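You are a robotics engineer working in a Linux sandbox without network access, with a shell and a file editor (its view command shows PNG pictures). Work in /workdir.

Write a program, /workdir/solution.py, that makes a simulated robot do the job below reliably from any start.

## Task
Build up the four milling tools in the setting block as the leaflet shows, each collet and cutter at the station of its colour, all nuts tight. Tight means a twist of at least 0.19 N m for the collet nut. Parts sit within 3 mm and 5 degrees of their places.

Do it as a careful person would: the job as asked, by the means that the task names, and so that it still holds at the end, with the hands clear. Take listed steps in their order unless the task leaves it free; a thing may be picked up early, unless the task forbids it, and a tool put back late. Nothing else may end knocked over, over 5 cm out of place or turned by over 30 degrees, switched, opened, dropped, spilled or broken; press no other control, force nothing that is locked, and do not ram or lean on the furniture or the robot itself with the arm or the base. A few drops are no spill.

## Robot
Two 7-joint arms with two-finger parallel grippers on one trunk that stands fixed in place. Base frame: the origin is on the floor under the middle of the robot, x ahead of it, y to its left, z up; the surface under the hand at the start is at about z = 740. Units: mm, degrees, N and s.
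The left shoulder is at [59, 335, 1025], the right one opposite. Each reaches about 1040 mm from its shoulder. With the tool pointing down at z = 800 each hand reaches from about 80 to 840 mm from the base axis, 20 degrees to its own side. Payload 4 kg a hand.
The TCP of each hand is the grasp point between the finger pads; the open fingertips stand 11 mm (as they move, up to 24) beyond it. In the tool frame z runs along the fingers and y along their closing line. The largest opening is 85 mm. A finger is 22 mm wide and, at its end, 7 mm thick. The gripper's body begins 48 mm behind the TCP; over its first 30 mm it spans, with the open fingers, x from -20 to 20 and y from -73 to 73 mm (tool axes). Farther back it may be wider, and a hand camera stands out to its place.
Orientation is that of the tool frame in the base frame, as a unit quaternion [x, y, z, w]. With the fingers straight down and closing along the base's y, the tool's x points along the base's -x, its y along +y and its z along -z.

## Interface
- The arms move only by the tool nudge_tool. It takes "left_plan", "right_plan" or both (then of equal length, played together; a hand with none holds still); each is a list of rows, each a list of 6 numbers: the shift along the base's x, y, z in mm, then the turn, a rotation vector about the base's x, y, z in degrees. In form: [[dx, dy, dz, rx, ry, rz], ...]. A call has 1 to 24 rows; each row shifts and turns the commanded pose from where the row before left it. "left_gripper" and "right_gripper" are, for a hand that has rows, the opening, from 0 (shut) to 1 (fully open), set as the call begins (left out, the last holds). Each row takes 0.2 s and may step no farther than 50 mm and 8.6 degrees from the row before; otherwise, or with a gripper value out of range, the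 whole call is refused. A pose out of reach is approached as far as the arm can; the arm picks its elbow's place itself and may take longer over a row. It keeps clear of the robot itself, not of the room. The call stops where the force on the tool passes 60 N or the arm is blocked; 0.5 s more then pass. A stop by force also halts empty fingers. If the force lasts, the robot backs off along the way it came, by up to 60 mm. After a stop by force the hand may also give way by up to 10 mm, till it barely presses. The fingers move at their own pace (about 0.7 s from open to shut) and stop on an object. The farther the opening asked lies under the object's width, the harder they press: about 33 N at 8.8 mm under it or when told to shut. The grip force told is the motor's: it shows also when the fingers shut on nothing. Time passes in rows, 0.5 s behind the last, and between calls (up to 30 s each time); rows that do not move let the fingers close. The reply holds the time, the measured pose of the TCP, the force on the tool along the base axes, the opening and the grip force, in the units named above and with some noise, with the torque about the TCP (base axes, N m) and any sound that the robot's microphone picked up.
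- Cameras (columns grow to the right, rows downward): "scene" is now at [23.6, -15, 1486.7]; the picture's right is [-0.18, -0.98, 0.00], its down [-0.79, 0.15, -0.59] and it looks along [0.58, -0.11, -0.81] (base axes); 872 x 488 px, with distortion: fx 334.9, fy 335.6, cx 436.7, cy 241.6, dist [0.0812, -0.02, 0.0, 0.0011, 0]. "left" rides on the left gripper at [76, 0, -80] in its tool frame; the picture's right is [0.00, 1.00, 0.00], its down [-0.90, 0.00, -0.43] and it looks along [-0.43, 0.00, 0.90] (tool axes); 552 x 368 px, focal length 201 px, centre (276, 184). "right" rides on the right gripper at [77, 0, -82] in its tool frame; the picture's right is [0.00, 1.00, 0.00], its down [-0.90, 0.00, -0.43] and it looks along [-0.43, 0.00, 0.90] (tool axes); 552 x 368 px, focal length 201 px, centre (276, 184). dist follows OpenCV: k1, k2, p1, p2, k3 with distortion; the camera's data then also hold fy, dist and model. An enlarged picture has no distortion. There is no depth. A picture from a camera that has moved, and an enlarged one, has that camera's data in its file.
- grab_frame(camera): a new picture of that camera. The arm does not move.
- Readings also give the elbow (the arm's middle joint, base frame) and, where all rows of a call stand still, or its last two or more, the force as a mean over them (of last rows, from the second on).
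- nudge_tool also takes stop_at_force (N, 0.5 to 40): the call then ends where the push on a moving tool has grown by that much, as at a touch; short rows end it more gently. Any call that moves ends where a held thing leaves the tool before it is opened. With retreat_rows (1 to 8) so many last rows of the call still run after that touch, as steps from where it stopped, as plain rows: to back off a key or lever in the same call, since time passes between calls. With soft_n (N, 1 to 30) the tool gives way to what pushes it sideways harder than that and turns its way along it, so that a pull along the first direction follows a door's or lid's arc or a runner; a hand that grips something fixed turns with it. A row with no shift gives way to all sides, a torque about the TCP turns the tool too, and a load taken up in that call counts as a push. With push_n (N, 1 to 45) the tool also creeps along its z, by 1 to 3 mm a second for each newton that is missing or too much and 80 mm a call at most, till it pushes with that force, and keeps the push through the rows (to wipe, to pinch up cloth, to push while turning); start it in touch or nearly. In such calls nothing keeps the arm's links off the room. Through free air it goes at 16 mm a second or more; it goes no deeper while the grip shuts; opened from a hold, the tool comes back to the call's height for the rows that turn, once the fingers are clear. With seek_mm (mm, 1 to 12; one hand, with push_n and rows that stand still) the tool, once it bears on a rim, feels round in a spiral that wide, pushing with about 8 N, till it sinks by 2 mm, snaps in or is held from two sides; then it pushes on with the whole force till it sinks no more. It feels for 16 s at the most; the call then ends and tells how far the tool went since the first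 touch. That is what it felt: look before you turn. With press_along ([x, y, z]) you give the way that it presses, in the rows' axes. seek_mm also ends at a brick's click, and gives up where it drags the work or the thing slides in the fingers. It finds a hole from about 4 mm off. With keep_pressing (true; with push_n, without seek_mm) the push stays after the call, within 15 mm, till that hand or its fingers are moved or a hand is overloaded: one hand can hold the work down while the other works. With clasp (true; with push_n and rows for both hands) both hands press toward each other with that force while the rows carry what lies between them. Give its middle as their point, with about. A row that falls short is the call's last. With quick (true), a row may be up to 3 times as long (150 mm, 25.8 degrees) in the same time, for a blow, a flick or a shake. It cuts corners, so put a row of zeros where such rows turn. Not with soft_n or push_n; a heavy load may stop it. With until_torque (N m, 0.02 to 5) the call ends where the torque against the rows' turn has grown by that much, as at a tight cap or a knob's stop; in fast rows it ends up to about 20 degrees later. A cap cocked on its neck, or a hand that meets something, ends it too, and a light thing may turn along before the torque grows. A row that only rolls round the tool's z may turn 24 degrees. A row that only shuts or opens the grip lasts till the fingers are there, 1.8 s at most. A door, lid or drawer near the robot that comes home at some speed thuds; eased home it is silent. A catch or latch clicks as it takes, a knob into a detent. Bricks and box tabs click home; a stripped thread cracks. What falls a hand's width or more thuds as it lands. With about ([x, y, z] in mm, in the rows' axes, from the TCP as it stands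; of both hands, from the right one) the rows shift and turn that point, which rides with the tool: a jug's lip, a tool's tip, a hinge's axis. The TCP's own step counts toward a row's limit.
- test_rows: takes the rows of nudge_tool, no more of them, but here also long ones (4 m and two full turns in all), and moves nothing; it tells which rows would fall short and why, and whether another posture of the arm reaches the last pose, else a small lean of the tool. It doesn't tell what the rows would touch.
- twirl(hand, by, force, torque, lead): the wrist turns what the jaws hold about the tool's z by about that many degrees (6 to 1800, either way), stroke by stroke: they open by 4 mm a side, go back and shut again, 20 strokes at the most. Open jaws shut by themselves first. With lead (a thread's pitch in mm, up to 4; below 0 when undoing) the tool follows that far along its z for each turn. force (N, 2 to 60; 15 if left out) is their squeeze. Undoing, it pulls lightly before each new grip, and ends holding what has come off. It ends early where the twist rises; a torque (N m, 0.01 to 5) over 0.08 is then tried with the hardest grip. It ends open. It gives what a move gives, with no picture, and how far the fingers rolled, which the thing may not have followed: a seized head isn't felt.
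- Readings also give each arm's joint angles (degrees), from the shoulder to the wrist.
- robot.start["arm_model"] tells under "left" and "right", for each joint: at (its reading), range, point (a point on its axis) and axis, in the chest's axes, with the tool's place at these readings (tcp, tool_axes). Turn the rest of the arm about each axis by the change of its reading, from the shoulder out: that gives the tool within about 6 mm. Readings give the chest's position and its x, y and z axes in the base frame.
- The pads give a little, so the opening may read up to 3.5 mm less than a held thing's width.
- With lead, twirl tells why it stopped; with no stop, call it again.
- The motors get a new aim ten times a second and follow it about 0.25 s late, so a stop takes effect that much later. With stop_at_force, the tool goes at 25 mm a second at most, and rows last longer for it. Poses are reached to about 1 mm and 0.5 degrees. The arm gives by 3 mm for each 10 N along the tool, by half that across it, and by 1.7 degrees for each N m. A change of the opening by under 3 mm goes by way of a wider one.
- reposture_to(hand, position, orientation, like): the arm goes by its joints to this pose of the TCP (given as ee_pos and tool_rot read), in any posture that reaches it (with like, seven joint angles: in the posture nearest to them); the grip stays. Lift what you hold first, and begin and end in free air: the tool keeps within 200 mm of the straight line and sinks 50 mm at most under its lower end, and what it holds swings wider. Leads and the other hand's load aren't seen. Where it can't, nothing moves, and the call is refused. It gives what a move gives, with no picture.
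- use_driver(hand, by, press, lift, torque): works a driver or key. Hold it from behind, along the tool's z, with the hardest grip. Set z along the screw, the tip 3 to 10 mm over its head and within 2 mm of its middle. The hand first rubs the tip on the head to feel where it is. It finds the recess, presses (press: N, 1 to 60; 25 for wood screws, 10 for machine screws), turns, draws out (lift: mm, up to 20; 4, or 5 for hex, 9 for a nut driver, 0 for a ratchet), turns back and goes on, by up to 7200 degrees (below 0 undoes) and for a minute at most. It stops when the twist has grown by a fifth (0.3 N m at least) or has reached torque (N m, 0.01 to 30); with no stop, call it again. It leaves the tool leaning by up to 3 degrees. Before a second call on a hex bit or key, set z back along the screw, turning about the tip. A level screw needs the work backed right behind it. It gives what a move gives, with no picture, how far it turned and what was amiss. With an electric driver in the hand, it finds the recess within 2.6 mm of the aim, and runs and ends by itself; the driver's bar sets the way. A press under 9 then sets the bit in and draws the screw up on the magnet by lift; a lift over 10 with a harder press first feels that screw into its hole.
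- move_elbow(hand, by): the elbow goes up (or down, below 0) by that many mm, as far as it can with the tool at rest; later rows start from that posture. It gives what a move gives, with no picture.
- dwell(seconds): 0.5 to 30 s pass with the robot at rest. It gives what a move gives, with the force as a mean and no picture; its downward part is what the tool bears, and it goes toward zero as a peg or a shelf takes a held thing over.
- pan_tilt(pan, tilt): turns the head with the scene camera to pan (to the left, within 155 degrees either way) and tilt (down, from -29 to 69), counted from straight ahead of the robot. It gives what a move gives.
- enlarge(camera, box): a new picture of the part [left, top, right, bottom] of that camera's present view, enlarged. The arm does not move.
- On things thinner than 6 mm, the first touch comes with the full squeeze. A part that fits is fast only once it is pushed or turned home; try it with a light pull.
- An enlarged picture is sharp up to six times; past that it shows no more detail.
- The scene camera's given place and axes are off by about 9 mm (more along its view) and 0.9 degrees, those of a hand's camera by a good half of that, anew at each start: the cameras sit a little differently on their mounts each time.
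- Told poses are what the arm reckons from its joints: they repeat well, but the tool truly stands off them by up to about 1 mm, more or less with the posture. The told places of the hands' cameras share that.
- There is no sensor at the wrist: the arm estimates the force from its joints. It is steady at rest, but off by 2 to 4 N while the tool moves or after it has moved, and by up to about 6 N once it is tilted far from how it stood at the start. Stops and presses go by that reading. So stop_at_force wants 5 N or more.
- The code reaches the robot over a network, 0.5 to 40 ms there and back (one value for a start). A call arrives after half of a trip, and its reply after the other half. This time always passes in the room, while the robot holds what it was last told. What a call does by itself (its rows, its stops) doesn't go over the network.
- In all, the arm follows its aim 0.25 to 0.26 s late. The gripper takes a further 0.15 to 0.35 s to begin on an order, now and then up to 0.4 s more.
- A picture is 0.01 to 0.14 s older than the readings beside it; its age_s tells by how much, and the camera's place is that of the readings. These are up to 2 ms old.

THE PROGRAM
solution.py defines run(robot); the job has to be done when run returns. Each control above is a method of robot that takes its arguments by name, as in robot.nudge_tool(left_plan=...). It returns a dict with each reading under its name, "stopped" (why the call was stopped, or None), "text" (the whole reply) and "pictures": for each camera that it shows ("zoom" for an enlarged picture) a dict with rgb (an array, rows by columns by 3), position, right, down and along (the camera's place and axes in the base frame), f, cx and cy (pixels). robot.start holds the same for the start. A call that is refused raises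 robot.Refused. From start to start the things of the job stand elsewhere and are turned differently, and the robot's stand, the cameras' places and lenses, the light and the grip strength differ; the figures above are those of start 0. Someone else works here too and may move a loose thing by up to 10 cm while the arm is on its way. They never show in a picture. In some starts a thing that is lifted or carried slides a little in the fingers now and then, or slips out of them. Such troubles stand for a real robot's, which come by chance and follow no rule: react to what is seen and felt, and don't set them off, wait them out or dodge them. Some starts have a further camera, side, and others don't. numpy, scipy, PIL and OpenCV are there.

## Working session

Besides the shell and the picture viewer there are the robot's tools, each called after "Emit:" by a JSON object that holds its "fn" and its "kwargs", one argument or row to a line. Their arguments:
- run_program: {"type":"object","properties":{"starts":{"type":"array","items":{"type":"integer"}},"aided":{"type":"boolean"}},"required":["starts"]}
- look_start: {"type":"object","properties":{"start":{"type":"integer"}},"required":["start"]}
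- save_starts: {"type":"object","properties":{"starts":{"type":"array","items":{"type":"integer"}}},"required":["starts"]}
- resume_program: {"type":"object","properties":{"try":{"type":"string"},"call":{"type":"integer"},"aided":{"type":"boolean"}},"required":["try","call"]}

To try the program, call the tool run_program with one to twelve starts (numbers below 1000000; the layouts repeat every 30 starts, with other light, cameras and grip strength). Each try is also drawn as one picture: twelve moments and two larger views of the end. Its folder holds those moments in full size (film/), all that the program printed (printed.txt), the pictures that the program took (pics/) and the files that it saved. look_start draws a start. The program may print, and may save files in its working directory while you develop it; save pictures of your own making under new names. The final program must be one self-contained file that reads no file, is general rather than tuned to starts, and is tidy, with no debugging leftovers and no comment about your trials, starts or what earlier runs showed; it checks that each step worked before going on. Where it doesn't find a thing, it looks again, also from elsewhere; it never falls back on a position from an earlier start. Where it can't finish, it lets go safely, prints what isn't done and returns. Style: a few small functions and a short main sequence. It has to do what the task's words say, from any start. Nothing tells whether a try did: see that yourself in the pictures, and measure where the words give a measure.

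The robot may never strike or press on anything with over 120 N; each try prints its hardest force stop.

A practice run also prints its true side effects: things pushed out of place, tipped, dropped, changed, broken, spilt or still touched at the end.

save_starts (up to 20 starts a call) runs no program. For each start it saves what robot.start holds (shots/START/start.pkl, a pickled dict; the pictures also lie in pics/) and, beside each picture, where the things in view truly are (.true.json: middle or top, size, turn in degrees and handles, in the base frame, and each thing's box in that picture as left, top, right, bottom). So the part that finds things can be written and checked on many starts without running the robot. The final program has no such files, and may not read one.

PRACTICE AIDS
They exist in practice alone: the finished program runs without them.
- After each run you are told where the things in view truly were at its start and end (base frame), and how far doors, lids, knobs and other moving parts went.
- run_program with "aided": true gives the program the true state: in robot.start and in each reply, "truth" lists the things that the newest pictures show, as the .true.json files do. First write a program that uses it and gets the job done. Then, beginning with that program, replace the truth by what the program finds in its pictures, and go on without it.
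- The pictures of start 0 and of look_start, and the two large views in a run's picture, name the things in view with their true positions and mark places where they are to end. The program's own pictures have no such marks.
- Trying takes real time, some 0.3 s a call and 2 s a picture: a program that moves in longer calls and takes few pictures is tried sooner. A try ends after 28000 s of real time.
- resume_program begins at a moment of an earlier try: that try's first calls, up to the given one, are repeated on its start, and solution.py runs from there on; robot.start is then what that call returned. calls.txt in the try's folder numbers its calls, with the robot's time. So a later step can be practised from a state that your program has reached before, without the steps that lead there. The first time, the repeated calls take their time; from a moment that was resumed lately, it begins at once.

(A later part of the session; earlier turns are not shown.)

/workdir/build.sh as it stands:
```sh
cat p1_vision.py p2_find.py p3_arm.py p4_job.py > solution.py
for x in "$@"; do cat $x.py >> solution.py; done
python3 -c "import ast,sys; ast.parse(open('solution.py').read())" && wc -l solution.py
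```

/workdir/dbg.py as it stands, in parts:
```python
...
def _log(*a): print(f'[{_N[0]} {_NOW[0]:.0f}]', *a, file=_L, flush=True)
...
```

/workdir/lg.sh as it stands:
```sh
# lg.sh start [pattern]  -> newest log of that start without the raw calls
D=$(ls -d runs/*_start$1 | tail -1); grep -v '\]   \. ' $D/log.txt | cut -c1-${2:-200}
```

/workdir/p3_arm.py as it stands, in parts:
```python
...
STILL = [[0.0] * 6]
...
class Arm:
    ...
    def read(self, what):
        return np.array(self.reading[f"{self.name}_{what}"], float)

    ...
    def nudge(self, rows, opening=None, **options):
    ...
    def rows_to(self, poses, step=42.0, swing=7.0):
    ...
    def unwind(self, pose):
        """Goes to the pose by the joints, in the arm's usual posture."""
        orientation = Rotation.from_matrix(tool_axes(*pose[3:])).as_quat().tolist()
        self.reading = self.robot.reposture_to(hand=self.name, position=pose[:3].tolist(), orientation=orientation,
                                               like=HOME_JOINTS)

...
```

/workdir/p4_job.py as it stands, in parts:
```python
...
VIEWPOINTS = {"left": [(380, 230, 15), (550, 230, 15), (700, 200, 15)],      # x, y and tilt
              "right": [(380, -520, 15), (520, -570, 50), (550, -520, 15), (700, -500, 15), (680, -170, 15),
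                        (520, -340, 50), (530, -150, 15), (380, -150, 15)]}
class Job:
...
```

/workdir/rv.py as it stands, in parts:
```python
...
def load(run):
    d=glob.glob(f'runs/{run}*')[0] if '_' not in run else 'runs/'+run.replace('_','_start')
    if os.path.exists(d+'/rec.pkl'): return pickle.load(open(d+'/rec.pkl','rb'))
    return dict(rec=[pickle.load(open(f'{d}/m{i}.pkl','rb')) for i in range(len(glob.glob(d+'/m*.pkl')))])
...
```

```bash
cd /workdir && grep -h 'out of reach\|fall short\|falls short' runs/012_start*/log.txt | cut -c1-330; echo; sed -n '52,56p' runs/012_start1/log.txt | cut -c1-400; head -c 1500 runs/012_start1/calls.txt; echo; grep -n '^ *95\b' runs/012_start1/calls.txt | cut -c1-1500
```

```text
[95 118]   . nudge r 18 [170.8 670.3 -19.2] {'right_gripper': 1.0} -> [523.4 -35.6 986.5] F [-1.   0.9  2.3] w 85.0  ['right hand out of reach, approached as far as the arm can: row 13 (row 13: joint 1 at its end (1 is at the shoulder); short by 28.0 mm and 0.0 degrees)']
[216 297]   . test r right hand would fall short: row 2, 3, 4, 5 (row 2: joint 1 at its end (1 is at the shoulder); short by 300.0 mm and 10.0 degrees; another posture of the arm reaches the last pose)
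[249 513]   . test r right hand would fall short: row 1, 2, 3, 4 (row 1: joint 1 at its end (1 is at the shoulder); short by 189.0 mm and 44.0 degrees; another posture of the arm reaches the last pose)
[250 513]   . test r right hand would fall short: row 1, 2, 3, 4 (row 1: joint 1 at its end (1 is at the shoulder); short by 187.0 mm and 20.0 degrees; another posture of the arm reaches the last pose)
[251 513]   . test r right hand would fall short: row 1, 2, 3, 4, 5 (row 1: joint 1 at its end (1 is at the shoulder); short by 77.0 mm and 28.0 degrees; another posture of the arm reaches the last pose)
[252 513]   . test r right hand would fall short: row 1, 2, 3, 4, 5 (row 1: joint 1 at its end (1 is at the shoulder); short by 77.0 mm and 32.0 degrees; another posture of the arm reaches the last pose)
[253 513]   . test r right hand would fall short: row 1, 2, 3, 4 (row 1: joint 1 at its end (1 is at the shoulder); short by 170.0 mm and 19.0 degrees; another posture of the arm reaches the last pose)
[254 513]   . test r right hand would fall short: row 1, 2, 3, 4, 5 (row 1: joint 1 at its end (1 is at the shoulder); short by 89.0 mm and 24.0 degrees; another posture of the arm reaches the last pose)
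[255 513]   . test r right hand would fall short: row 1, 2, 3, 4 (row 1: joint 1 at its end (1 is at the shoulder); short by 206.0 mm and 48.0 degrees; another posture of the arm reaches the last pose)
[256 513]   . test r right hand would fall short: row 1, 2, 3, 4 (row 1: joint 1 at its end (1 is at the shoulder); short by 193.0 mm and 12.0 degrees; another posture of the arm reaches the last pose)
[257 513]   . test r right hand would fall short: row 1, 2, 3, 4 (row 1: joint 1 at its end (1 is at the shoulder); short by 193.0 mm and 5.0 degrees; another posture of the arm reaches the last pose)
[258 513]   . test r right hand would fall short: row 1, 2, 3, 4, 5 (row 1: joint 1 at its end (1 is at the shoulder); short by 73.0 mm and 36.0 degrees; another posture of the arm reaches the last pose)
[259 513]   . test r right hand would fall short: row 1, 2, 3, 4 (row 1: joint 1 at its end (1 is at the shoulder); short by 193.0 mm and 12.0 degrees; another posture of the arm reaches the last pose)
[260 513]   . test r right hand would fall short: row 1, 2, 3, 4 (row 1: joint 1 at its end (1 is at the shoulder); short by 193.0 mm and 37.0 degrees; another posture of the arm reaches the last pose)
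[261 513]   . test r right hand would fall short: row 1, 2, 3, 4 (row 1: joint 1 at its end (1 is at the shoulder); short by 193.0 mm and 28.0 degrees; another posture of the arm reaches the last pose)
[262 513]   . test r right hand would fall short: row 1, 2, 3, 4 (row 1: joint 1 at its end (1 is at the shoulder); short by 193.0 mm and 5.0 degrees; another posture of the arm reaches the last pose)
[263 513]   . test r right hand would fall short: row 1, 2, 3, 4 (row 1: joint 1 at its end (1 is at the shoulder); short by 193.0 mm and 13.0 degrees; another posture of the arm reaches the last pose)
[290 674]   . test r right hand would fall short: row 1, 2, 3, 4 (row 1: joint 1 at its end (1 is at the shoulder); short by 152.0 mm and 12.0 degrees; another posture of the arm reaches the last pose)
[291 674]   . test r right hand would fall short: row 1, 2, 3, 4 (row 1: joint 1 at its end (1 is at the shoulder); short by 152.0 mm and 5.0 degrees; another posture of the arm reaches the last pose)
[292 674]   . test r right hand would fall short: row 1, 2, 3, 4 (row 1: joint 1 at its end (1 is at the shoulder); short by 152.0 mm and 20.0 degrees; another posture of the arm reaches the last pose)
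[293 674]   . test r right hand would fall short: row 1, 2, 3, 4 (row 1: joint 1 at its end (1 is at the shoulder); short by 152.0 mm and 20.0 degrees; another posture of the arm reaches the last pose)
[294 674]   . test r right hand would fall short: row 2, 3, 4, 5 (row 2: joint 1 at its end (1 is at the shoulder); short by 152.0 mm and 23.0 degrees; another posture of the arm reaches the last pose)
[295 674]   . test r right hand would fall short: row 2, 3, 4, 5 (row 2: joint 1 at its end (1 is at the shoulder); short by 152.0 mm and 27.0 degrees; another posture of the arm reaches the last pose)
[296 674]   . test r right hand would fall short: row 2, 3, 4, 5 (row 2: joint 1 at its end (1 is at the shoulder); short by 152.0 mm and 27.0 degrees; another posture of the arm reaches the last pose)
[297 674]   . test r right hand would fall short: row 1, 2, 3, 4 (row 1: joint 1 at its end (1 is at the shoulder); short by 152.0 mm and 12.0 degrees; another posture of the arm reaches the last pose)
[298 674]   . test r right hand would fall short: row 1, 2, 3, 4 (row 1: joint 1 at its end (1 is at the shoulder); short by 151.0 mm and 7.0 degrees; another posture of the arm reaches the last pose)
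[299 674]   . test r right hand would fall short: row 1, 2, 3, 4 (row 1: joint 1 at its end (1 is at the shoulder); short by 152.0 mm and 20.0 degrees; another posture of the arm reaches the last pose)
[300 674]   . test r right hand would fall short: row 1, 2, 3, 4 (row 1: joint 1 at its end (1 is at the shoulder); short by 151.0 mm and 3.0 degrees; another posture of the arm reaches the last pose)
[301 674]   . test r right hand would fall short: row 2, 3, 4, 5 (row 2: joint 1 at its end (1 is at the shoulder); short by 152.0 mm and 34.0 degrees; another posture of the arm reaches the last pose)
[302 674]   . test r right hand would fall short: row 1, 2, 3, 4 (row 1: joint 1 at its end (1 is at the shoulder); short by 128.0 mm and 10.0 degrees; another posture of the arm reaches the last pose)
[303 674]   . test r right hand would fall short: row 1, 2, 3, 4 (row 1: joint 1 at its end (1 is at the shoulder); short by 133.0 mm and 7.0 degrees; another posture of the arm reaches the last pose)
[304 674]   . test r right hand would fall short: row 2, 3, 4, 5 (row 2: joint 1 at its end (1 is at the shoulder); short by 152.0 mm and 34.0 degrees; another posture of the arm reaches the last pose)
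[298 348]   . nudge r 7 [-160.2 -169.8  -45.4] {'right_gripper': 1.0} -> [ 491.2 -263.2  957. ] F [-0.5  0.6 -0.7] w 84.8  ['right hand out of reach, approached as far as the arm can: row 6 (row 6: joint 4 at its end (1 is at the shoulder); short by 10.0 mm and 1.0 degrees)']
[317 357]   . test r right hand would fall short: row 6, 7 (row 6: joint 1 at its end (1 is at the shoulder); short by 106.0 mm and 26.0 degrees; another posture of the arm reaches the last pose)
[318 357]   . test r right hand would fall short: row 6, 7 (row 6: joint 1 at its end (1 is at the shoulder); short by 115.0 mm and 30.0 degrees; another posture of the arm reaches the last pose)
[386 401]   . nudge r 7 [-160.  -170.   -46.2] {'right_gripper': 1.0} -> [ 491.2 -263.2  956.6] F [-0.9 -0.8 -0.7] w 85.2  ['right hand out of reach, approached as far as the arm can: row 6 (row 6: joint 4 at its end (1 is at the shoulder); short by 10.0 mm and 2.0 degrees)']
[462 445]   . nudge r 6 [  8.6 190.6  45.2] {'right_gripper': 1.0} -> [ 487.3 -357.8  966.2] F [-1.5 -0.5 -0.2] w 85.2  ["right hand out of reach, approached as far as the arm can: row 2 (row 2: the arm can't take that pose from this posture; short by 25.0 mm and 4.0 degrees)"]
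[525 653]   . test r right hand would fall short: row 2, 3, 4, 5 (row 2: joint 1 at its end (1 is at the shoulder); short by 257.0 mm and 14.0 degrees; another posture of the arm reaches the last pose)
[555 852]   . test r right hand would fall short: row 1, 2, 3, 4 (row 1: joint 1 at its end (1 is at the shoulder); short by 182.0 mm and 9.0 degrees; another posture of the arm reaches the last pose)
[556 852]   . test r right hand would fall short: row 1, 2, 3, 4 (row 1: joint 1 at its end (1 is at the shoulder); short by 182.0 mm and 9.0 degrees; another posture of the arm reaches the last pose)
[557 852]   . test r right hand would fall short: row 1, 2, 3, 4 (row 1: joint 1 at its end (1 is at the shoulder); short by 185.0 mm and 26.0 degrees; another posture of the arm reaches the last pose)
[558 852]   . test r right hand would fall short: row 1, 2, 3, 4, 5, 6 (row 1: joint 1 at its end (1 is at the shoulder); short by 67.0 mm and 22.0 degrees; another posture of the arm reaches the last pose)
[559 852]   . test r right hand would fall short: row 1, 2, 3, 4 (row 1: joint 1 at its end (1 is at the shoulder); short by 182.0 mm and 9.0 degrees; another posture of the arm reaches the last pose)
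[560 852]   . test r right hand would fall short: row 1, 2, 3, 4, 5, 6 (row 1: joint 1 at its end (1 is at the shoulder); short by 56.0 mm and 17.0 degrees; another posture of the arm reaches the last pose)
[561 852]   . test r right hand would fall short: row 1, 2, 3, 4 (row 1: joint 1 at its end (1 is at the shoulder); short by 203.0 mm and 6.0 degrees; another posture of the arm reaches the last pose)
[562 852]   . test r right hand would fall short: row 1, 2, 3, 4, 5 (row 1: joint 1 at its end (1 is at the shoulder); short by 56.0 mm and 15.0 degrees; another posture of the arm reaches the last pose)
[563 852]   . test r right hand would fall short: row 1, 2, 3, 4, 5 (row 1: joint 1 at its end (1 is at the shoulder); short by 54.0 mm and 19.0 degrees; another posture of the arm reaches the last pose)
[564 852]   . test r right hand would fall short: row 1, 2, 3, 4 (row 1: joint 1 at its end (1 is at the shoulder); short by 185.0 mm and 20.0 degrees; another posture of the arm reaches the last pose)
[565 852]   . test r right hand would fall short: row 1, 2, 3, 4, 5 (row 1: joint 1 at its end (1 is at the shoulder); short by 56.0 mm and 15.0 degrees; another posture of the arm reaches the last pose)
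[566 852]   . test r right hand would fall short: row 1, 2, 3, 4, 5 (row 1: joint 1 at its end (1 is at the shoulder); short by 41.0 mm and 9.0 degrees; another posture of the arm reaches the last pose)
[567 852]   . test r right hand would fall short: row 1, 2, 3, 4 (row 1: joint 1 at its end (1 is at the shoulder); short by 189.0 mm and 33.0 degrees; another posture of the arm reaches the last pose)
[568 852]   . test r right hand would fall short: row 1, 2, 3, 4, 5 (row 1: joint 1 at its end (1 is at the shoulder); short by 56.0 mm and 17.0 degrees; another posture of the arm reaches the last pose)
[569 852]   . test r right hand would fall short: row 1, 2, 3, 4, 5 (row 1: joint 1 at its end (1 is at the shoulder); short by 56.0 mm and 17.0 degrees; another posture of the arm reaches the last pose)
[94 108]   . test r right hand would fall short: row 2, 3, 4 (row 2: joint 1 at its end (1 is at the shoulder); short by 11.0 mm and 1.0 degrees; another posture of the arm reaches the last pose)
[95 108]   . test r right hand would fall short: row 2, 3, 4 (row 2: joint 1 at its end (1 is at the shoulder); short by 11.0 mm and 1.0 degrees; another posture of the arm reaches the last pose)
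[96 108]   . test r right hand would fall short: row 2, 3, 4 (row 2: joint 1 at its end (1 is at the shoulder); short by 11.0 mm and 1.0 degrees; another posture of the arm reaches the last pose)
[119 141]   . nudge r 21 [-104.4 -143.    51.1]  -> [733.5 -98.3 875.2] F [-0.9 -0.4 -4.9] w 31.6  ['right hand out of reach, approached as far as the arm can: row 2 (row 2: joint 1 at its end (1 is at the shoulder); short by 12.0 mm and 0.0 degrees)']
[124 147]   . test r right hand would fall short: row 3 (row 3: joint 1 at its end (1 is at the shoulder); short by 5.0 mm and 0.0 degrees; another posture of the arm reaches the last pose)
[153 190]   . test r right hand would fall short: row 5, 6 (row 5: joint 1 at its end (1 is at the shoulder); short by 7.0 mm and 0.0 degrees; another posture of the arm reaches the last pose)
[154 190]   . test r right hand would fall short: row 5, 6 (row 5: joint 1 at its end (1 is at the shoulder); short by 7.0 mm and 0.0 degrees; another posture of the arm reaches the last pose)
[155 190]   . test r right hand would fall short: row 5, 6 (row 5: joint 1 at its end (1 is at the shoulder); short by 7.0 mm and 0.0 degrees; another posture of the arm reaches the last pose)
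[156 190]   . test r right hand would fall short: row 5, 6 (row 5: joint 1 at its end (1 is at the shoulder); short by 7.0 mm and 0.0 degrees; another posture of the arm reaches the last pose)
[157 190]   . test r right hand would fall short: row 6, 7 (row 6: joint 1 at its end (1 is at the shoulder); short by 7.0 mm and 0.0 degrees; another posture of the arm reaches the last pose)
[158 190]   . test r right hand would fall short: row 5, 6 (row 5: joint 1 at its end (1 is at the shoulder); short by 7.0 mm and 1.0 degrees; another posture of the arm reaches the last pose)
[159 190]   . test r right hand would fall short: row 5, 6 (row 5: joint 1 at its end (1 is at the shoulder); short by 7.0 mm and 0.0 degrees; another posture of the arm reaches the last pose)
[160 190]   . test r right hand would fall short: row 6, 7 (row 6: joint 1 at its end (1 is at the shoulder); short by 7.0 mm and 1.0 degrees; another posture of the arm reaches the last pose)
[161 190]   . test r right hand would fall short: row 6, 7 (row 6: joint 1 at its end (1 is at the shoulder); short by 7.0 mm and 0.0 degrees; another posture of the arm reaches the last pose)
[162 190]   . test r right hand would fall short: row 5, 6 (row 5: joint 1 at its end (1 is at the shoulder); short by 6.0 mm and 0.0 degrees; another posture of the arm reaches the last pose)
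[163 190]   . test r right hand would fall short: row 5, 6 (row 5: joint 1 at its end (1 is at the shoulder); short by 7.0 mm and 1.0 degrees; another posture of the arm reaches the last pose)
[164 190]   . test r right hand would fall short: row 5, 6 (row 5: joint 1 at its end (1 is at the shoulder); short by 7.0 mm and 1.0 degrees; another posture of the arm reaches the last pose)
[165 190]   . test r right hand would fall short: row 6, 7 (row 6: joint 1 at its end (1 is at the shoulder); short by 7.0 mm and 1.0 degrees; another posture of the arm reaches the last pose)
[166 190]   . test r right hand would fall short: row 6, 7 (row 6: joint 1 at its end (1 is at the shoulder); short by 7.0 mm and 1.0 degrees; another posture of the arm reaches the last pose)
[167 190]   . test r right hand would fall short: row 6, 7 (row 6: joint 1 at its end (1 is at the shoulder); short by 7.0 mm and 1.0 degrees; another posture of the arm reaches the last pose)
[180 209]   . test r right hand would fall short: row 4, 5 (row 4: joint 1 at its end (1 is at the shoulder); short by 7.0 mm and 0.0 degrees; another posture of the arm reaches the last pose)
< truncated lines 75-91 >
...2.0 degrees; another posture of the arm reaches the last pose)
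[398 416]   . test r right hand would fall short: row 2, 3, 4, 5 (row 2: joint 1 at its end (1 is at the shoulder); short by 172.0 mm and 15.0 degrees; another posture of the arm reaches the last pose)
[399 416]   . test r right hand would fall short: row 2, 3, 4, 5 (row 2: joint 1 at its end (1 is at the shoulder); short by 183.0 mm and 8.0 degrees; another posture of the arm reaches the last pose)
[400 416]   . test r right hand would fall short: row 2, 3, 4, 5 (row 2: joint 1 at its end (1 is at the shoulder); short by 159.0 mm and 31.0 degrees; another posture of the arm reaches the last pose)
[401 416]   . test r right hand would fall short: row 2, 3, 4, 5 (row 2: joint 1 at its end (1 is at the shoulder); short by 159.0 mm and 31.0 degrees; another posture of the arm reaches the last pose)
[402 416]   . test r right hand would fall short: row 2, 3, 4, 5 (row 2: joint 1 at its end (1 is at the shoulder); short by 172.0 mm and 15.0 degrees; another posture of the arm reaches the last pose)
[403 416]   . test r right hand would fall short: row 2, 3, 4, 5 (row 2: joint 1 at its end (1 is at the shoulder); short by 159.0 mm and 31.0 degrees; another posture of the arm reaches the last pose)
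[404 416]   . test r right hand would fall short: row 2, 3, 4, 5 (row 2: joint 1 at its end (1 is at the shoulder); short by 158.0 mm and 34.0 degrees; another posture of the arm reaches the last pose)
[405 416]   . test r right hand would fall short: row 2, 3, 4, 5 (row 2: joint 1 at its end (1 is at the shoulder); short by 165.0 mm and 21.0 degrees; another posture of the arm reaches the last pose)
[406 416]   . test r right hand would fall short: row 2, 3, 4, 5 (row 2: joint 1 at its end (1 is at the shoulder); short by 160.0 mm and 27.0 degrees; another posture of the arm reaches the last pose)
[407 416]   . test r right hand would fall short: row 2, 3, 4, 5 (row 2: joint 1 at its end (1 is at the shoulder); short by 188.0 mm and 4.0 degrees; another posture of the arm reaches the last pose)
[426 451]   . nudge r 15 [ 230.7  434.  -104.4] {'right_gripper': 0.63} -> [626.6 -93.  926.1] F [0.5 1.  0.4] w 54.0  ['right hand out of reach, approached as far as the arm can: row 12 (row 12: joint 1 at its end (1 is at the shoulder); short by 8.0 mm and 1.0 degrees)']
[427 451]   . test r right hand would fall short: row 1, 2, 3, 4 (row 1: joint 1 at its end (1 is at the shoulder); short by 266.0 mm and 18.0 degrees; another posture of the arm reaches the last pose)
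[428 451]   . test r right hand would fall short: row 1, 2, 3, 4 (row 1: joint 1 at its end (1 is at the shoulder); short by 266.0 mm and 18.0 degrees; another posture of the arm reaches the last pose)
[429 451]   . test r right hand would fall short: row 1, 2, 3, 4 (row 1: joint 1 at its end (1 is at the shoulder); short by 266.0 mm and 26.0 degrees; another posture of the arm reaches the last pose)
[430 451]   . test r right hand would fall short: row 1, 2, 3, 4 (row 1: joint 1 at its end (1 is at the shoulder); short by 266.0 mm and 26.0 degrees; another posture of the arm reaches the last pose)
[431 451]   . test r right hand would fall short: row 1, 2, 3, 4 (row 1: joint 1 at its end (1 is at the shoulder); short by 266.0 mm and 35.0 degrees; another posture of the arm reaches the last pose)
[432 451]   . test r right hand would fall short: row 1, 2, 3, 4 (row 1: joint 1 at its end (1 is at the shoulder); short by 278.0 mm and 45.0 degrees; another posture of the arm reaches the last pose)
[433 451]   . test r right hand would fall short: row 1, 2, 3, 4 (row 1: joint 1 at its end (1 is at the shoulder); short by 267.0 mm and 2.0 degrees; another posture of the arm reaches the last pose)
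[434 451]   . test r right hand would fall short: row 1, 2, 3, 4 (row 1: joint 1 at its end (1 is at the shoulder); short by 278.0 mm and 45.0 degrees; another posture of the arm reaches the last pose)
[435 451]   . test r right hand would fall short: row 1, 2, 3, 4 (row 1: joint 1 at its end (1 is at the shoulder); short by 266.0 mm and 8.0 degrees; another posture of the arm reaches the last pose)
[436 451]   . test r right hand would fall short: row 1, 2, 3, 4 (row 1: joint 1 at its end (1 is at the shoulder); short by 266.0 mm and 10.0 degrees; another posture of the arm reaches the last pose)
[437 451]   . test r right hand would fall short: row 1, 2, 3, 4, 5 (row 1: joint 1 at its end (1 is at the shoulder); short by 118.0 mm and 23.0 degrees; another posture of the arm reaches the last pose)
[438 451]   . test r right hand would fall short: row 1, 2, 3, 4 (row 1: joint 1 at its end (1 is at the shoulder); short by 266.0 mm and 26.0 degrees; another posture of the arm reaches the last pose)
[439 451]   . test r right hand would fall short: row 1, 2, 3, 4 (row 1: joint 1 at its end (1 is at the shoulder); short by 278.0 mm and 17.0 degrees; another posture of the arm reaches the last pose)
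[440 451]   . test r right hand would fall short: row 1, 2, 3, 4, 5 (row 1: joint 1 at its end (1 is at the shoulder); short by 118.0 mm and 23.0 degrees; another posture of the arm reaches the last pose)
[441 451]   . test r right hand would fall short: row 1, 2, 3, 4, 5 (row 1: joint 1 at its end (1 is at the shoulder); short by 123.0 mm and 32.0 degrees; another posture of the arm reaches the last pose)
[468 610]   . test r right hand would fall short: row 1, 2, 3, 4 (row 1: joint 1 at its end (1 is at the shoulder); short by 78.0 mm and 10.0 degrees; another posture of the arm reaches the last pose)
[469 610]   . test r right hand would fall short: row 1, 2, 3, 4 (row 1: joint 1 at its end (1 is at the shoulder); short by 78.0 mm and 17.0 degrees; another posture of the arm reaches the last pose)
[470 610]   . test r right hand would fall short: row 1, 2, 3, 4 (row 1: joint 1 at its end (1 is at the shoulder); short by 78.0 mm and 13.0 degrees; another posture of the arm reaches the last pose)
[471 610]   . test r right hand would fall short: row 1, 2, 3 (row 1: joint 1 at its end (1 is at the shoulder); short by 30.0 mm and 4.0 degrees; another posture of the arm reaches the last pose)
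[472 610]   . test r right hand would fall short: row 2, 3, 4, 5 (row 2: joint 1 at its end (1 is at the shoulder); short by 79.0 mm and 23.0 degrees; another posture of the arm reaches the last pose)
[473 610]   . test r right hand would fall short: row 2, 3, 4, 5 (row 2: joint 1 at its end (1 is at the shoulder); short by 79.0 mm and 23.0 degrees; another posture of the arm reaches the last pose)
[474 610]   . test r right hand would fall short: row 2, 3, 4, 5 (row 2: joint 1 at its end (1 is at the shoulder); short by 79.0 mm and 31.0 degrees; another posture of the arm reaches the last pose)
[475 610]   . test r right hand would fall short: row 1, 2, 3 (row 1: joint 1 at its end (1 is at the shoulder); short by 45.0 mm and 9.0 degrees; another posture of the arm reaches the last pose)
[476 610]   . test r right hand would fall short: row 1, 2, 3 (row 1: joint 1 at its end (1 is at the shoulder); short by 45.0 mm and 9.0 degrees; another posture of the arm reaches the last pose)
[477 610]   . test r right hand would fall short: row 1, 2, 3, 4 (row 1: joint 1 at its end (1 is at the shoulder); short by 78.0 mm and 10.0 degrees; another posture of the arm reaches the last pose)
[478 610]   . test r right hand would fall short: row 1, 2, 3, 4 (row 1: joint 1 at its end (1 is at the shoulder); short by 78.0 mm and 17.0 degrees; another posture of the arm reaches the last pose)
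[479 610]   . test r right hand would fall short: row 1, 2, 3 (row 1: joint 1 at its end (1 is at the shoulder); short by 30.0 mm and 4.0 degrees; another posture of the arm reaches the last pose)
[480 610]   . test r right hand would fall short: row 2, 3, 4, 5 (row 2: joint 1 at its end (1 is at the shoulder); short by 79.0 mm and 26.0 degrees; another posture of the arm reaches the last pose)
[481 610]   . test r right hand would fall short: row 1, 2, 3, 4 (row 1: joint 1 at its end (1 is at the shoulder); short by 78.0 mm and 10.0 degrees; another posture of the arm reaches the last pose)
[482 610]   . test r right hand would fall short: row 2, 3, 4, 5 (row 2: joint 1 at its end (1 is at the shoulder); short by 79.0 mm and 23.0 degrees; another posture of the arm reaches the last pose)
[509 771]   . test r right hand would fall short: row 2, 3, 4, 5 (row 2: joint 1 at its end (1 is at the shoulder); short by 62.0 mm and 17.0 degrees; another posture of the arm reaches the last pose)
[510 771]   . test r right hand would fall short: row 2, 3, 4, 5 (row 2: joint 1 at its end (1 is at the shoulder); short by 101.0 mm and 31.0 degrees; another posture of the arm reaches the last pose)
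[511 771]   . test r right hand would fall short: row 2, 3, 4, 5 (row 2: joint 1 at its end (1 is at the shoulder); short by 62.0 mm and 17.0 degrees; another posture of the arm reaches the last pose)
[512 771]   . test r right hand would fall short: row 2, 3, 4, 5 (row 2: joint 1 at its end (1 is at the shoulder); short by 62.0 mm and 22.0 degrees; another posture of the arm reaches the last pose)
[513 771]   . test r right hand would fall short: row 2, 3, 4, 5 (row 2: joint 1 at its end (1 is at the shoulder); short by 100.0 mm and 42.0 degrees; another posture of the arm reaches the last pose)
[514 771]   . test r right hand would fall short: row 2, 3, 4, 5 (row 2: joint 1 at its end (1 is at the shoulder); short by 62.0 mm and 17.0 degrees; another posture of the arm reaches the last pose)
[515 771]   . test r right hand would fall short: row 2, 3, 4, 5 (row 2: joint 1 at its end (1 is at the shoulder); short by 62.0 mm and 22.0 degrees; another posture of the arm reaches the last pose)
[516 771]   . test r right hand would fall short: row 2, 3, 4, 5 (row 2: joint 1 at its end (1 is at the shoulder); short by 100.0 mm and 42.0 degrees; another posture of the arm reaches the last pose)
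[517 771]   . test r right hand would fall short: row 2, 3, 4, 5 (row 2: joint 1 at its end (1 is at the shoulder); short by 62.0 mm and 17.0 degrees; another posture of the arm reaches the last pose)
[518 771]   . test r right hand would fall short: row 2, 3, 4, 5 (row 2: joint 1 at its end (1 is at the shoulder); short by 62.0 mm and 19.0 degrees; another posture of the arm reaches the last pose)
[519 771]   . test r right hand would fall short: row 2, 3, 4 (row 2: joint 1 at its end (1 is at the shoulder); short by 11.0 mm and 4.0 degrees; another posture of the arm reaches the last pose)
[520 771]   . test r right hand would fall short: row 2, 3, 4, 5 (row 2: joint 1 at its end (1 is at the shoulder); short by 63.0 mm and 26.0 degrees; another posture of the arm reaches the last pose)
[521 771]   . test r right hand would fall short: row 2, 3, 4 (row 2: joint 1 at its end (1 is at the shoulder); short by 16.0 mm and 6.0 degrees; another posture of the arm reaches the last pose)
[522 771]   . test r right hand would fall short: row 2, 3, 4, 5 (row 2: joint 1 at its end (1 is at the shoulder); short by 63.0 mm and 26.0 degrees; another posture of the arm reaches the last pose)
[523 771]   . test r right hand would fall short: row 2, 3, 4, 5 (row 2: joint 1 at its end (1 is at the shoulder); short by 101.0 mm and 31.0 degrees; another posture of the arm reaches the last pose)
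[93 100]   . test r right hand would fall short: row 2, 3, 4, 5, 6 (row 2: joint 1 at its end (1 is at the shoulder); short by 171.0 mm and 24.0 degrees; another posture of the arm reaches the last pose)
[94 100]   . test r right hand would fall short: row 2, 3, 4, 5, 6 (row 2: joint 1 at its end (1 is at the shoulder); short by 176.0 mm and 18.0 degrees; another posture of the arm reaches the last pose)
[95 100]   . test r right hand would fall short: row 2, 3, 4, 5, 6 (row 2: joint 1 at its end (1 is at the shoulder); short by 180.0 mm and 14.0 degrees; another posture of the arm reaches the last pose)
[96 100]   . test r right hand would fall short: row 2, 3, 4, 5, 6 (row 2: joint 1 at its end (1 is at the shoulder); short by 146.0 mm and 17.0 degrees; another posture of the arm reaches the last pose)
[97 100]   . test r right hand would fall short: row 3, 4, 5, 6, 7 (row 3: joint 1 at its end (1 is at the shoulder); short by 169.0 mm and 37.0 degrees; another posture of the arm reaches the last pose)
[98 100]   . test r right hand would fall short: row 2, 3, 4, 5, 6 (row 2: joint 1 at its end (1 is at the shoulder); short by 183.0 mm and 9.0 degrees; another posture of the arm reaches the last pose)

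[95 118]   . nudge r 18 [170.8 670.3 -19.2] {'right_gripper': 1.0} -> [523.4 -35.6 986.5] F [-1.   0.9  2.3] w 85.0  ['right hand out of reach, approached as far as the arm can: row 13 (row 13: joint 1 at its end (1 is at the shoulder); short by 28.0 mm and 0.0 degrees)']
[96 118] PLAN holder steel right [476.5 -99.5 815.   80.    0. ] [ 580.  -239.1  828.2    0.7    0. ] seat
[97 123]   . nudge r 13 [ -46.9  -63.9 -128.5] {'right_gripper': 0.54} -> [476.1 -99.  858.2] F [2.5 0.4 0.6] w 46.0  
[98 123]  M 5 sight holder q 0.66 p 0.76 moved [-0.1 -0.4  0.7] at [476.4 -99.9 740.5] err [-0.6 -0.9  1. ] tilt 0.0/0 yaw 0.4
[99 125]   . nudge r 2 [ 0.3 -0.9  0.5]  -> [ 477.3 -100.3  858.8] F [1.3 1.  0.5] w 46.4  
1 7.6 s reposture_to
2 9.1 s nudge_tool
3 9.1 s enlarge
4 9.2 s enlarge
5 17.2 s reposture_to
6 19.3 s nudge_tool
7 19.3 s enlarge
8 19.4 s enlarge
9 21.5 s nudge_tool
10 21.5 s enlarge
11 21.6 s enlarge
12 21.6 s enlarge
13 21.7 s enlarge
14 21.7 s enlarge
15 23.5 s nudge_tool
16 23.5 s enlarge
17 23.5 s enlarge
18 23.6 s enlarge
19 23.6 s enlarge
20 23.7 s enlarge
21 25.2 s nudge_tool
22 25.3 s enlarge
23 25.3 s enlarge
24 25.4 s enlarge
25 25.4 s enlarge
26 25.4 s enlarge
27 28.4 s nudge_tool
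28 31.3 s nudge_tool
29 31.4 s enlarge
30 31.4 s enlarge
31 31.4 s enlarge
32 31.5 s enlarge
33 31.6 s enlarge
34 33.7 s nudge_tool
35 33.8 s enlarge
36 33.8 s enlarge
37 33.9 s enlarge
38 33.9 s enlarge
39 33.9 s enlarge
40 36.2 s nudge_tool
41 36.3 s enlarge
42 36.3 s enlarge
43 36.4 s enlarge
44 36.4 s enlarge
45 36.5 s enlarge
46 38.8 s nudge_tool
47 38.8 s enlarge
48 38.9 s enlarge
49 38.9 s enlarge
50 38.9 s enlarge
51 39.0 s enlarge
52 41.3 s nudge_tool
53 41.4 s enlarge
54 41.4 s enlarge
55 41.5 s enlarge
56 41.5 s enlarge
57 41.6 s enlarge
58 44.0 s nudge_tool
59 44.0 s enlarge
60 44.0 s enlarge
61 44.1 s enlarge
62 44.1 s enlarge
63 44.2 s enlarge
64 46.6 s nudge_tool
65 46.6 s enlarge
66 46.7 s enlarge
67 46.7 s enlarge
68 46.8 s enlarge
69 46.8 s enlarge
70 48.5 s nudge_tool
71 48.5 s enlarge
72 48.6 s enlarge
73 48.6 s enlarge
74 48.7 s enlarge
75 48.7 s enlarge
76 51.7 s nudge_tool
77 81.7 s test_rows
78 85.3 s nudge_tool
79 85.4 s enlarge
80 87.3 s nudge_tool
81 90.2 s 
95:95 118.2 s nudge_tool
```

```bash
cd /workdir && for s in 5 13; do echo == $s; bash lg.sh $s 170 | grep -v ' M .*q 0\.[4-9]\| S \|PLAN.*seat\|DONE\| gap [0-4]\.' ; done; for s in 1 6; do bash lg.sh $s 170 | grep ' M .*q 0\.[0-3]\|END'; done
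```

```text
== 5
[4 9] MOUNT [-7.21, -0.15, -5.19, 0.51, 0.19, -0.37] 0.85
[8 18] MOUNT [0.74, 1.31, 1.93, 0.16, 0.16, 0.24] 0.87
[76 47] BLOCK [ 630.1 -199.6  779. ] -0.015818789832379755
[123 147] X transfer the right arm did not get to its place (None)
[168 190] PLAN collet red right [ 417.8 -525.1  784.5   10.     0. ] [ 436.  -304.   784.4   10.     0. ] STAGE
[179 209] notyet collet red
[216 243]  gap 7.9
[259 303]  gap -0.6
[262 305]  M 38 seated cutter q 0.39 p 0.98 moved [-0.2 -0.5  0.5] at [629.9 -86.4 802.5] err [-0.2  0.5  0.5] tilt 0.3/0
[265 311] X transfer the cutter is not where it was
[375 392]  gap -0.0
[426 451] X tighten the right arm did not get to its place (None)
[467 610] TIGHT blue
[508 771] TIGHT green
[552 933] TIGHT yellow
[553 936] END real 1791 cpu 88 MB 305
== 13
[4 10] MOUNT [2.04, 0.4, -2.79, -0.26, -0.22, 0.79] 0.85
[8 19] MOUNT [3.85, 3.65, 4.32, -0.03, -0.12, -0.11] 0.81
[76 48] BLOCK [ 580.1 -100.4  779. ] -0.055115060170791534
[88 98]  gap -0.8
[184 241]  gap 6.1
[226 303]  M 37 check_load cutter q -0.01 p 0.18 moved [ 0.9  0.6 -0.3] at [581.6 -60.7 859.3] err [ 9.1  6.6 17.3] tilt 1.2/17
[230 313] X transfer the cutter has shifted in the fingers
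[233 316]  M 38 sight cutter q 0.11 p 0.42 moved [-7.2 -6.9 -0. ] at [ 638.1 -525.   743.8] err [ 1.1 -1.  12.8] tilt 0.0/90
[233 316] X transfer the cutter is not where it was
[321 368]  M 39 sight cutter q 0.19 p 0.92 moved [ 0.7 13.5  1.3] at [ 674.2 -489.5  749.1] err [  5.8   6.7 -26.3] tilt 93.3/90
[321 368] X transfer the cutter is not where it was
[523 648] TIGHT red
[554 852] TIGHT green
[609 1052] TIGHT yellow
[610 1056] END real 2023 cpu 97 MB 318
[120 158]  M 11 check_station block q 0.30 p 0.00 moved [ 0.1 -0.1 -0.1] at [ 579.8 -200.3  778.9] 
[315 695]  M 51 check_station cutter q 0.39 p 0.17 moved [1.1 0.2 0.1] at [ 580.7 -314.5  802.1] err [-0.3 -0.5  0.1] tilt 0.0/0
[335 843] END real 1518 cpu 73 MB 310
[137 161]  M 14 check_station block q 0.28 p 0.00 moved [ 1.3 -0.2  0.4] at [ 630.6 -149.7  779.4] 
[369 986] END real 1856 cpu 74 MB 312
```

```bash
cd /workdir && grep '^\[2[12][0-9] \|^\[23[0-3] ' runs/012_start13/log.txt | grep -v '\. test' | cut -c1-210 | tail -24; python3 rv.py 012_13 36 37 37r 38r 39 39r; python3 - <<'EOF'
import pickle
s=pickle.load(open('/workdir/shots/0/start.pkl','rb'))
for h in('left','right'):
    m=s['arm_model'][h]; print(h,{k:v for k,v in m.items() if k!='joints'} if isinstance(m,dict) else '')
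    for j in m['joints']: print('  ',j)
EOF
```

```text
[214 284]   . nudge r 17 [  0.    0.  -49.2] {'stop_at_force': 9} -> [580.   13.4 886.1] F [-0.4 -1.5  3.7] w 8.0  
[214 284]  gap 0.7
[215 285]   . nudge r 1 [0. 0. 0.] {'right_gripper': 0.24} -> [579.9  13.5 883.6] F [-0.7 -1.1  0. ] w 20.0  
[216 286]   . nudge r 3 [ 0.   0.  42.2]  -> [579.6  13.5 926.3] F [-1.  -0.8 -0.4] w 20.0  
[217 286]  M 35 seated cutter q 0.46 p 0.98 moved [ 0.1 -0.5  0.8] at [580.3  13.2 802.8] err [0.2 0.1 0.8] tilt 0.1/0
[217 286] DONE cutter red
[218 286] PLAN cutter blue right [ 645.8 -515.8  823.2   40.     0. ] [580.8 -62.1 881.4  40.    0. ] seat
[219 292]   . nudge r 19 [  66.2 -529.3  -61.1] {'right_gripper': 0.28} -> [ 646.4 -515.2  865.5] F [-1.  -0.5 -0.7] w 24.0  
[220 292]  M 36 sight cutter q 0.62 p 0.81 moved [-0.3  1.3  0.1] at [ 645.5 -514.6  743.9] err [-0.5 -0.6 -0.1] tilt 0.0/0
[221 293]   . nudge r 2 [-0.9  0.6 -0.2]  -> [ 645.4 -515.1  865.4] F [-1.6 -1.1 -0.8] w 24.0  
[222 296]   . nudge r 11 [  0.    0.  -42.1] {'stop_at_force': 9} -> [ 644.7 -515.2  823.4] F [-0.9 -0.4 -1.3] w 24.0  
[223 296]   . nudge r 1 [ 0.5  0.4 -0.1]  -> [ 644.8 -515.1  823.6] F [-0.5 -0.6 -1.1] w 24.0  
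[224 298]   . nudge r 1 [0. 0. 0.] {'right_gripper': 0.0} -> [ 645.7 -514.9  822.6] F [-0.1  0.2  0. ] w 10.0  
[225 303]   . nudge r 20 [-64.9 452.7 115.1]  -> [581.1 -61.3 938.3] F [ 0.3 -0.7 -1. ] w 10.0  
[226 303]  M 37 check_load cutter q -0.01 p 0.18 moved [ 0.9  0.6 -0.3] at [581.6 -60.7 859.3] err [ 9.1  6.6 17.3] tilt 1.2/17
[227 308]   . nudge r 20 [  64.4 -453.3 -103.7]  -> [ 643.5 -517.   842.9] F [-6.6 -1.7 13.2] w 10.0  
[228 311]   . nudge r 13 [  0.   0. -24.] {'stop_at_force': 9} -> [ 644.7 -517.8  817.6] F [-3.5 -3.2 10.1] w 10.0  
[229 312]   . nudge r 1 [0. 0. 0.] {'right_gripper': 0.26} -> [ 644.7 -517.6  817.6] F [-0.6 -0.6  1. ] w 22.0  
[230 313]   . nudge r 3 [ 0.   0.  42.1]  -> [ 645.4 -514.2  853.5] F [ 0.4 -0.9 -0.6] w 22.0  
[230 313] X transfer the cutter has shifted in the fingers
[231 313] PLAN cutter blue right [ 645.3 -518.1  823.3   30.     0. ] [580.8 -62.1 881.4  30.    0. ] seat
[232 316]   . nudge r 7 [-0.1 -3.9 11.8] {'right_gripper': 0.28} -> [ 645.  -518.3  865.4] F [ 0.  -0.5  0.3] w 24.0  
[233 316]  M 38 sight cutter q 0.11 p 0.42 moved [-7.2 -6.9 -0. ] at [ 638.1 -525.   743.8] err [ 1.1 -1.  12.8] tilt 0.0/90
[233 316] X transfer the cutter is not where it was
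left {'at': [-14.1, 30.82, -50.62, 81.26, 23.78, 78.99, 142.96], 'range': [[-175.0, 175.0], [-126.0, 126.0], [-175.0, 175.0], [2.0, 145.0], [-175.0, 175.0], [-117.0, 117.0], [-175.0, 175.0]], 'point': [[60.0, 330.0, -128.4], [58.7, 335.2, 0.0], [161.7, 367.7, 180.7], [263.1, 389.0, 363.9], [423.4, 260.9, 326.6], [506.3, 198.2, 306.4], [506.2, 198.0, 139.0]], 'axis': [[0.0, 0.0, -1.0], [-0.2437, 0.9699, 0.0], [0.4969, 0.1248, 0.8588], [0.4892, 0.7771, -0.396], [0.784, -0.5907, -0.1907], [0.6017, 0.7987, -0.0002], [0.0001, -0.0002, -1.0]], 'slides': [False, False, False, False, False, False, False], 'tcp': [506.2, 198.0, -3.1], 'tool_axes': [[-1.0, -0.0009, -0.0001], [-0.0009, 1.0, -0.0002], [0.0001, -0.0002, -1.0]]}Traceback (most recent call last):
  File "<stdin>", line 5, in <module>
KeyError: 'joints'
```

View /workdir/v/rv.png

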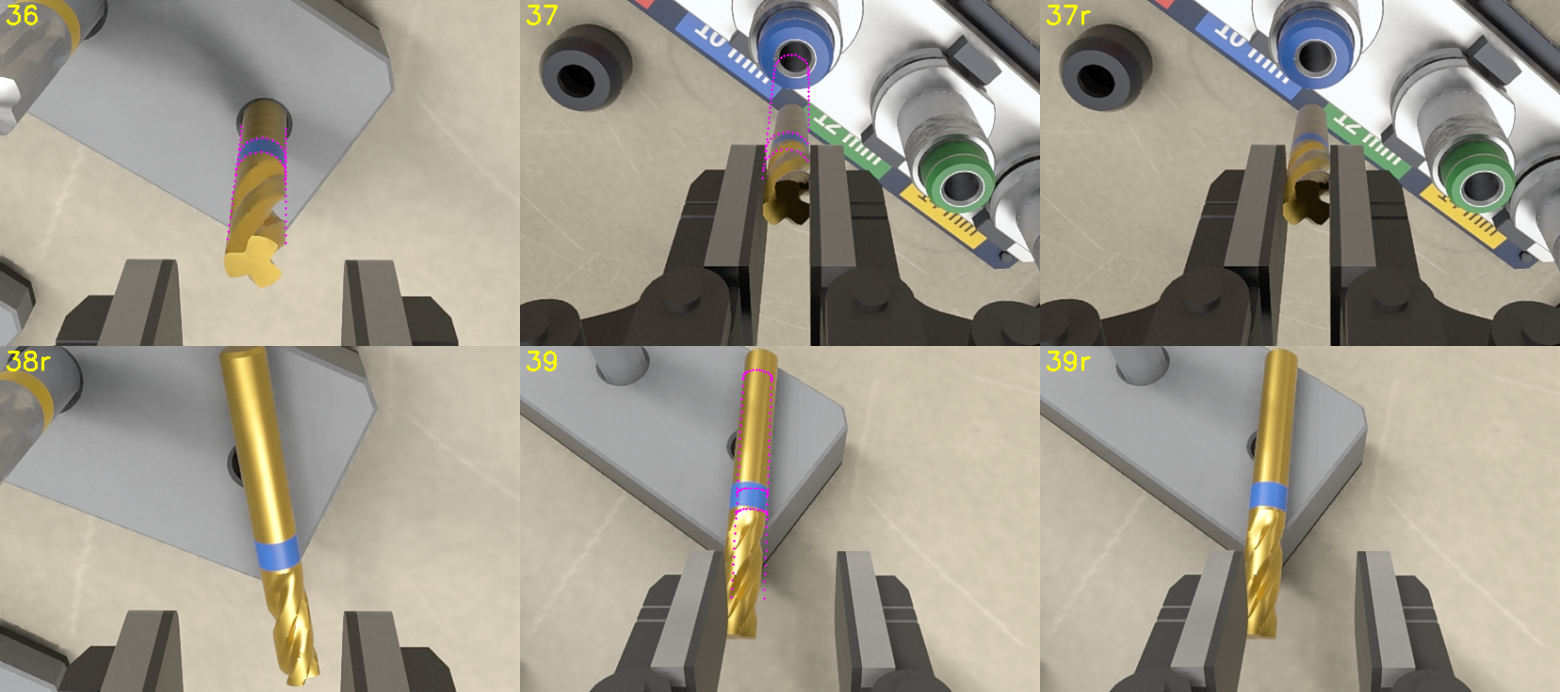

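```bash
cd /workdir && python3 - <<'EOF'
import pickle
for n in (0,5):
  s=pickle.load(open(f'/workdir/shots/{n}/start.pkl','rb'))
  for h in('left','right'):
    m=s['arm_model'][h]; print(h,m['at'],m['range'],m['point'][1],m['axis'][:2], s[h+'_elbow'])
  print(s['chest position'], [k for k in s if k not in('pictures',)])
EOF
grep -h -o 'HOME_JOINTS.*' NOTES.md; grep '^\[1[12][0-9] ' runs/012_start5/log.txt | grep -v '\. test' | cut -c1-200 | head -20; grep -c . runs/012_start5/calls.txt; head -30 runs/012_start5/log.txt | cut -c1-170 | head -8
```

```text
left [-14.1, 30.82, -50.62, 81.26, 23.78, 78.99, 142.96] [[-175.0, 175.0], [-126.0, 126.0], [-175.0, 175.0], [2.0, 145.0], [-175.0, 175.0], [-117.0, 117.0], [-175.0, 175.0]] [58.7, 335.2, 0.0] [[0.0, 0.0, -1.0], [-0.2437, 0.9699, 0.0]] [263.0, 389.1, 1389.1]
right [-14.7, 31.25, -52.28, 80.67, 24.62, 79.92, 142.25] [[-175.0, 175.0], [-126.0, 126.0], [-175.0, 175.0], [2.0, 145.0], [-175.0, 175.0], [-117.0, 117.0], [-175.0, 175.0]] [58.6, -335.2, 0.0] [[0.0, 0.0, 1.0], [0.2537, 0.9673, 0.0]] [264.9, -391.9, 1386.8]
[0.0, -0.2, 1024.6] ['stopped', 'text', 't', 'left_ee_pos', 'left_tool_rot', 'left_ft_force', 'left_wrist_torque', 'left_grip_width', 'left_gripper_force', 'left_joint angles', 'left_elbow', 'right_ee_pos', 'right_tool_rot', 'right_ft_force', 'right_wrist_torque', 'right_grip_width', 'right_gripper_force', 'right_joint angles', 'right_elbow', 'chest position', 'chest axes', 'head pan, tilt', 'arm_model']
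left [-8.02, 29.38, -42.29, 79.81, 19.81, 78.23, 145.44] [[-175.0, 175.0], [-126.0, 126.0], [-175.0, 175.0], [2.0, 145.0], [-175.0, 175.0], [-117.0, 117.0], [-175.0, 175.0]] [59.3, 335.3, 0.0] [[0.0, 0.0, -1.0], [-0.1395, 0.9902, 0.0]] [259.9, 365.0, 1393.9]
right [-30.41, 33.19, -68.56, 87.48, 31.08, 80.58, 139.92] [[-175.0, 175.0], [-126.0, 126.0], [-175.0, 175.0], [2.0, 145.0], [-175.0, 175.0], [-117.0, 117.0], [-175.0, 175.0]] [57.3, -334.6, 0.0] [[0.0, 0.0, 1.0], [0.5061, 0.8625, 0.0]] [249.9, -452.2, 1380.0]
[0.1, 0.2, 1024.8] ['stopped', 'text', 't', 'left_ee_pos', 'left_tool_rot', 'left_ft_force', 'left_wrist_torque', 'left_grip_width', 'left_gripper_force', 'left_joint angles', 'left_elbow', 'right_ee_pos', 'right_tool_rot', 'right_ft_force', 'right_wrist_torque', 'right_grip_width', 'right_gripper_force', 'right_joint angles', 'right_elbow', 'chest position', 'chest axes', 'head pan, tilt', 'arm_model']
[110 128]   . nudge r 3 [ 0.  0. 44.]  -> [ 629.  -162.9  870.3] F [-1.1 -1.4  0.5] w 43.2  
[111 128]  M 7 seated holder q 0.69 p 0.92 moved [0.4 0.3 0.3] at [ 630.  -161.3  753.3] err [-0.1  0.6  0.8] tilt 0.3/0 yaw 0.5
[111 128] DONE holder blue
[112 128] PLAN holder steel right [734.9 -97.9 815.    0.   16. ] [ 628.6 -239.9  827.9   66.    16. ] seat
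[113 133]   . nudge r 15 [105.9  65.  -10.3] {'right_gripper': 0.54} -> [734.7 -98.4 859.5] F [1.  0.  0.8] w 46.4  
[114 133]  M 8 sight holder q 0.77 p 0.59 moved [-1.7  0.8 -0.3] at [735.8 -97.1 739.9] err [-1.2  0.9  0.4] tilt 0.0/0 yaw -2.7
[115 135]   . nudge r 2 [-1.4  1.3  0.4]  -> [733.8 -97.  861.1] F [0.5 1.  0.1] w 46.4  
[116 138]   . nudge r 12 [  0.    0.  -46.4] {'stop_at_force': 9} -> [733.2 -96.7 812.9] F [-2.9  0.5  1.5] w 46.4  
[117 138]   . nudge r 1 [ 0.  -0.3  1.3]  -> [733.2 -96.7 815.2] F [-1.2  0.7  1.1] w 46.4  
[118 140]   . nudge r 1 [0. 0. 0.] {'right_gripper': 0.0} -> [733.3 -97.  815.4] F [-1.1  0.1  0.8] w 31.6  
[119 141]   . nudge r 21 [-104.4 -143.    51.1]  -> [733.5 -98.3 875.2] F [-0.9 -0.4 -4.9] w 31.6  ['right hand out of reach, approached as far as the arm can: row 2 (row 2: joint 1 at its end (1 is a
[120 143]   . nudge r 5 [ -0.2   1.  -47.8]  -> [734.1 -97.9 831. ] F [ 0.6 -0.4  5.5] w 31.2  
[121 145]   . nudge r 13 [  0.   0. -24.] {'stop_at_force': 9} -> [734.  -98.  830.9] F [-0.8  0.   1.4] w 31.2 STOP 
[122 146]   . nudge r 1 [0. 0. 0.] {'right_gripper': 0.51} -> [733.3 -97.7 830.9] F [0.6 0.8 1.3] w 42.8  
[123 147]   . nudge r 3 [ 0.  0. 45.]  -> [733.  -97.5 875.5] F [-0.9 -1.4  0.4] w 42.8  
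[123 147] X transfer the right arm did not get to its place (None)
[125 147] PLAN holder steel right [735.2 -98.8 814.7  30.   16. ] [ 630.  -240.1  827.9   97.9   16. ] seat
[126 150]   . nudge r 6 [  2.2  -1.3 -15.2] {'right_gripper': 0.54} -> [735.5 -98.5 860.7] F [-0.3  1.4  1. ] w 46.0  
[127 150]  M 9 sight holder q 0.69 p 0.90 moved [-0.2 -0.2  0.8] at [737.2 -97.8 740.7] err [-0.8  0.2  1.2] tilt 0.0/0 yaw -0.3
[128 152]   . nudge r 2 [-0.5 -0.6 -0.2]  -> [734.5 -99.6 861. ] F [-0.2  0.1  1.8] w 46.0  
553
[1 8]   . repos l 1 [0 0 0] {'position': [450, 330, 1040]} -> [ 450.   330.2 1040. ] F [-0.5  0.3  1.3] w 85.2  
[2 9]   . nudge l 4 [100.  -30.2 -40. ] {'left_gripper': 1.0} -> [ 550.6  299.8 1000.3] F [-0.8  0.   0.6] w 85.2  
[4 9] MOUNT [-7.21, -0.15, -5.19, 0.51, 0.19, -0.37] 0.85
[5 17]   . repos r 1 [0 0 0] {'position': [450, -330, 1040]} -> [ 449.9 -330.1 1040.3] F [0.4 2.2 1.9] w 85.2  
[6 18]   . nudge r 4 [100.1  30.1 -40.3] {'right_gripper': 1.0} -> [ 549.9 -299.3  999.2] F [0.  0.1 0.9] w 85.2  
[8 18] MOUNT [0.74, 1.31, 1.93, 0.16, 0.16, 0.24] 0.87
[9 20]   . nudge l 6 [-170.6  -69.8    0.2] {'left_gripper': 1.0} -> [ 378.9  229.7 1000.1] F [0.  1.6 0.9] w 85.2  
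[15 22]   . nudge l 6 [171.1   0.3   0.4] {'left_gripper': 1.0} -> [ 550.8  229.9 1000. ] F [-1.2  0.2  1.2] w 85.2  
```

```bash
cd /workdir && python3 - <<'EOF'
import pickle,glob,numpy as np
np.set_printoptions(precision=0,suppress=True,linewidth=200)
f=sorted(glob.glob('runs/006_start*/shots.pkl'))[0]
for r in pickle.load(open(f,'rb')):
    if r['tag']=='all': h=r['hand'];a=r['arm'];print(h,np.array(a[h+'_ee_pos']),np.array(a[h+'_joint angles']),np.array(a[h+'_elbow']))
EOF
cat > exp_j.py <<'EOF'
def _run(robot):
    job = Job(robot); arm = job.arms[1]
    def show(tag): _log('J', tag, arm.pose, arm.read('joint angles'), arm.read('elbow'))
    arm.unwind(np.array([450, 330 * arm.side, 1040, 0, 25])); show('unwind')
    for x, y, tilt in VIEWPOINTS['right']:
        arm.nudge(arm.rows_to([np.array([x, y, 1020 - 1.3 * tilt, 0, tilt])])); show('view')
    arm.nudge(arm.rows_to([arm.home])); show('home')
    for k in range(3):
        for p in ([630,-160,950,60,10],[730,-100,950,0,16],[420,-520,950,10,0],[630,-90,950,10,0],[690,-450,950,-40,0],[630,-240,950,-40,0]):
            arm.nudge(arm.rows_to([np.array(p,float)])); show('work')
    arm.nudge(STILL*20); show('still')
    for by in (100,200,300):
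        arm.reading = robot.move_elbow(hand='right', by=by); show('elbow')
    _log(arm.reading['text'])
    for p in ([630,-160,950,60,10],[730,-100,950,0,16],[420,-520,950,10,0],[630,-90,950,10,0]):
        arm.nudge(arm.rows_to([np.array(p,float)])); show('work')
EOF
bash build.sh dbg exp_j
```

```text
left [ 451.  200. 1040.] [-13.   2. -40. 112.  17.  45. -36.] [  67.  339. 1445.]
left [ 680.  150. 1040.] [ -1.  36. -39.  70.  38.  61. -41.] [ 303.  339. 1368.]
right [ 450. -429. 1040.] [-37.  -1. -15. 114. -13.  44.  29.] [  50. -329. 1445.]
right [ 680. -432. 1041.] [-20.  28. -14.  76.   3.  51.   8.] [ 245. -404. 1396.]
right [ 600. -149. 1039.] [ 16.  21. -11.  87.  19.  50. -35.] [ 207. -293. 1417.]
1278 solution.py
```

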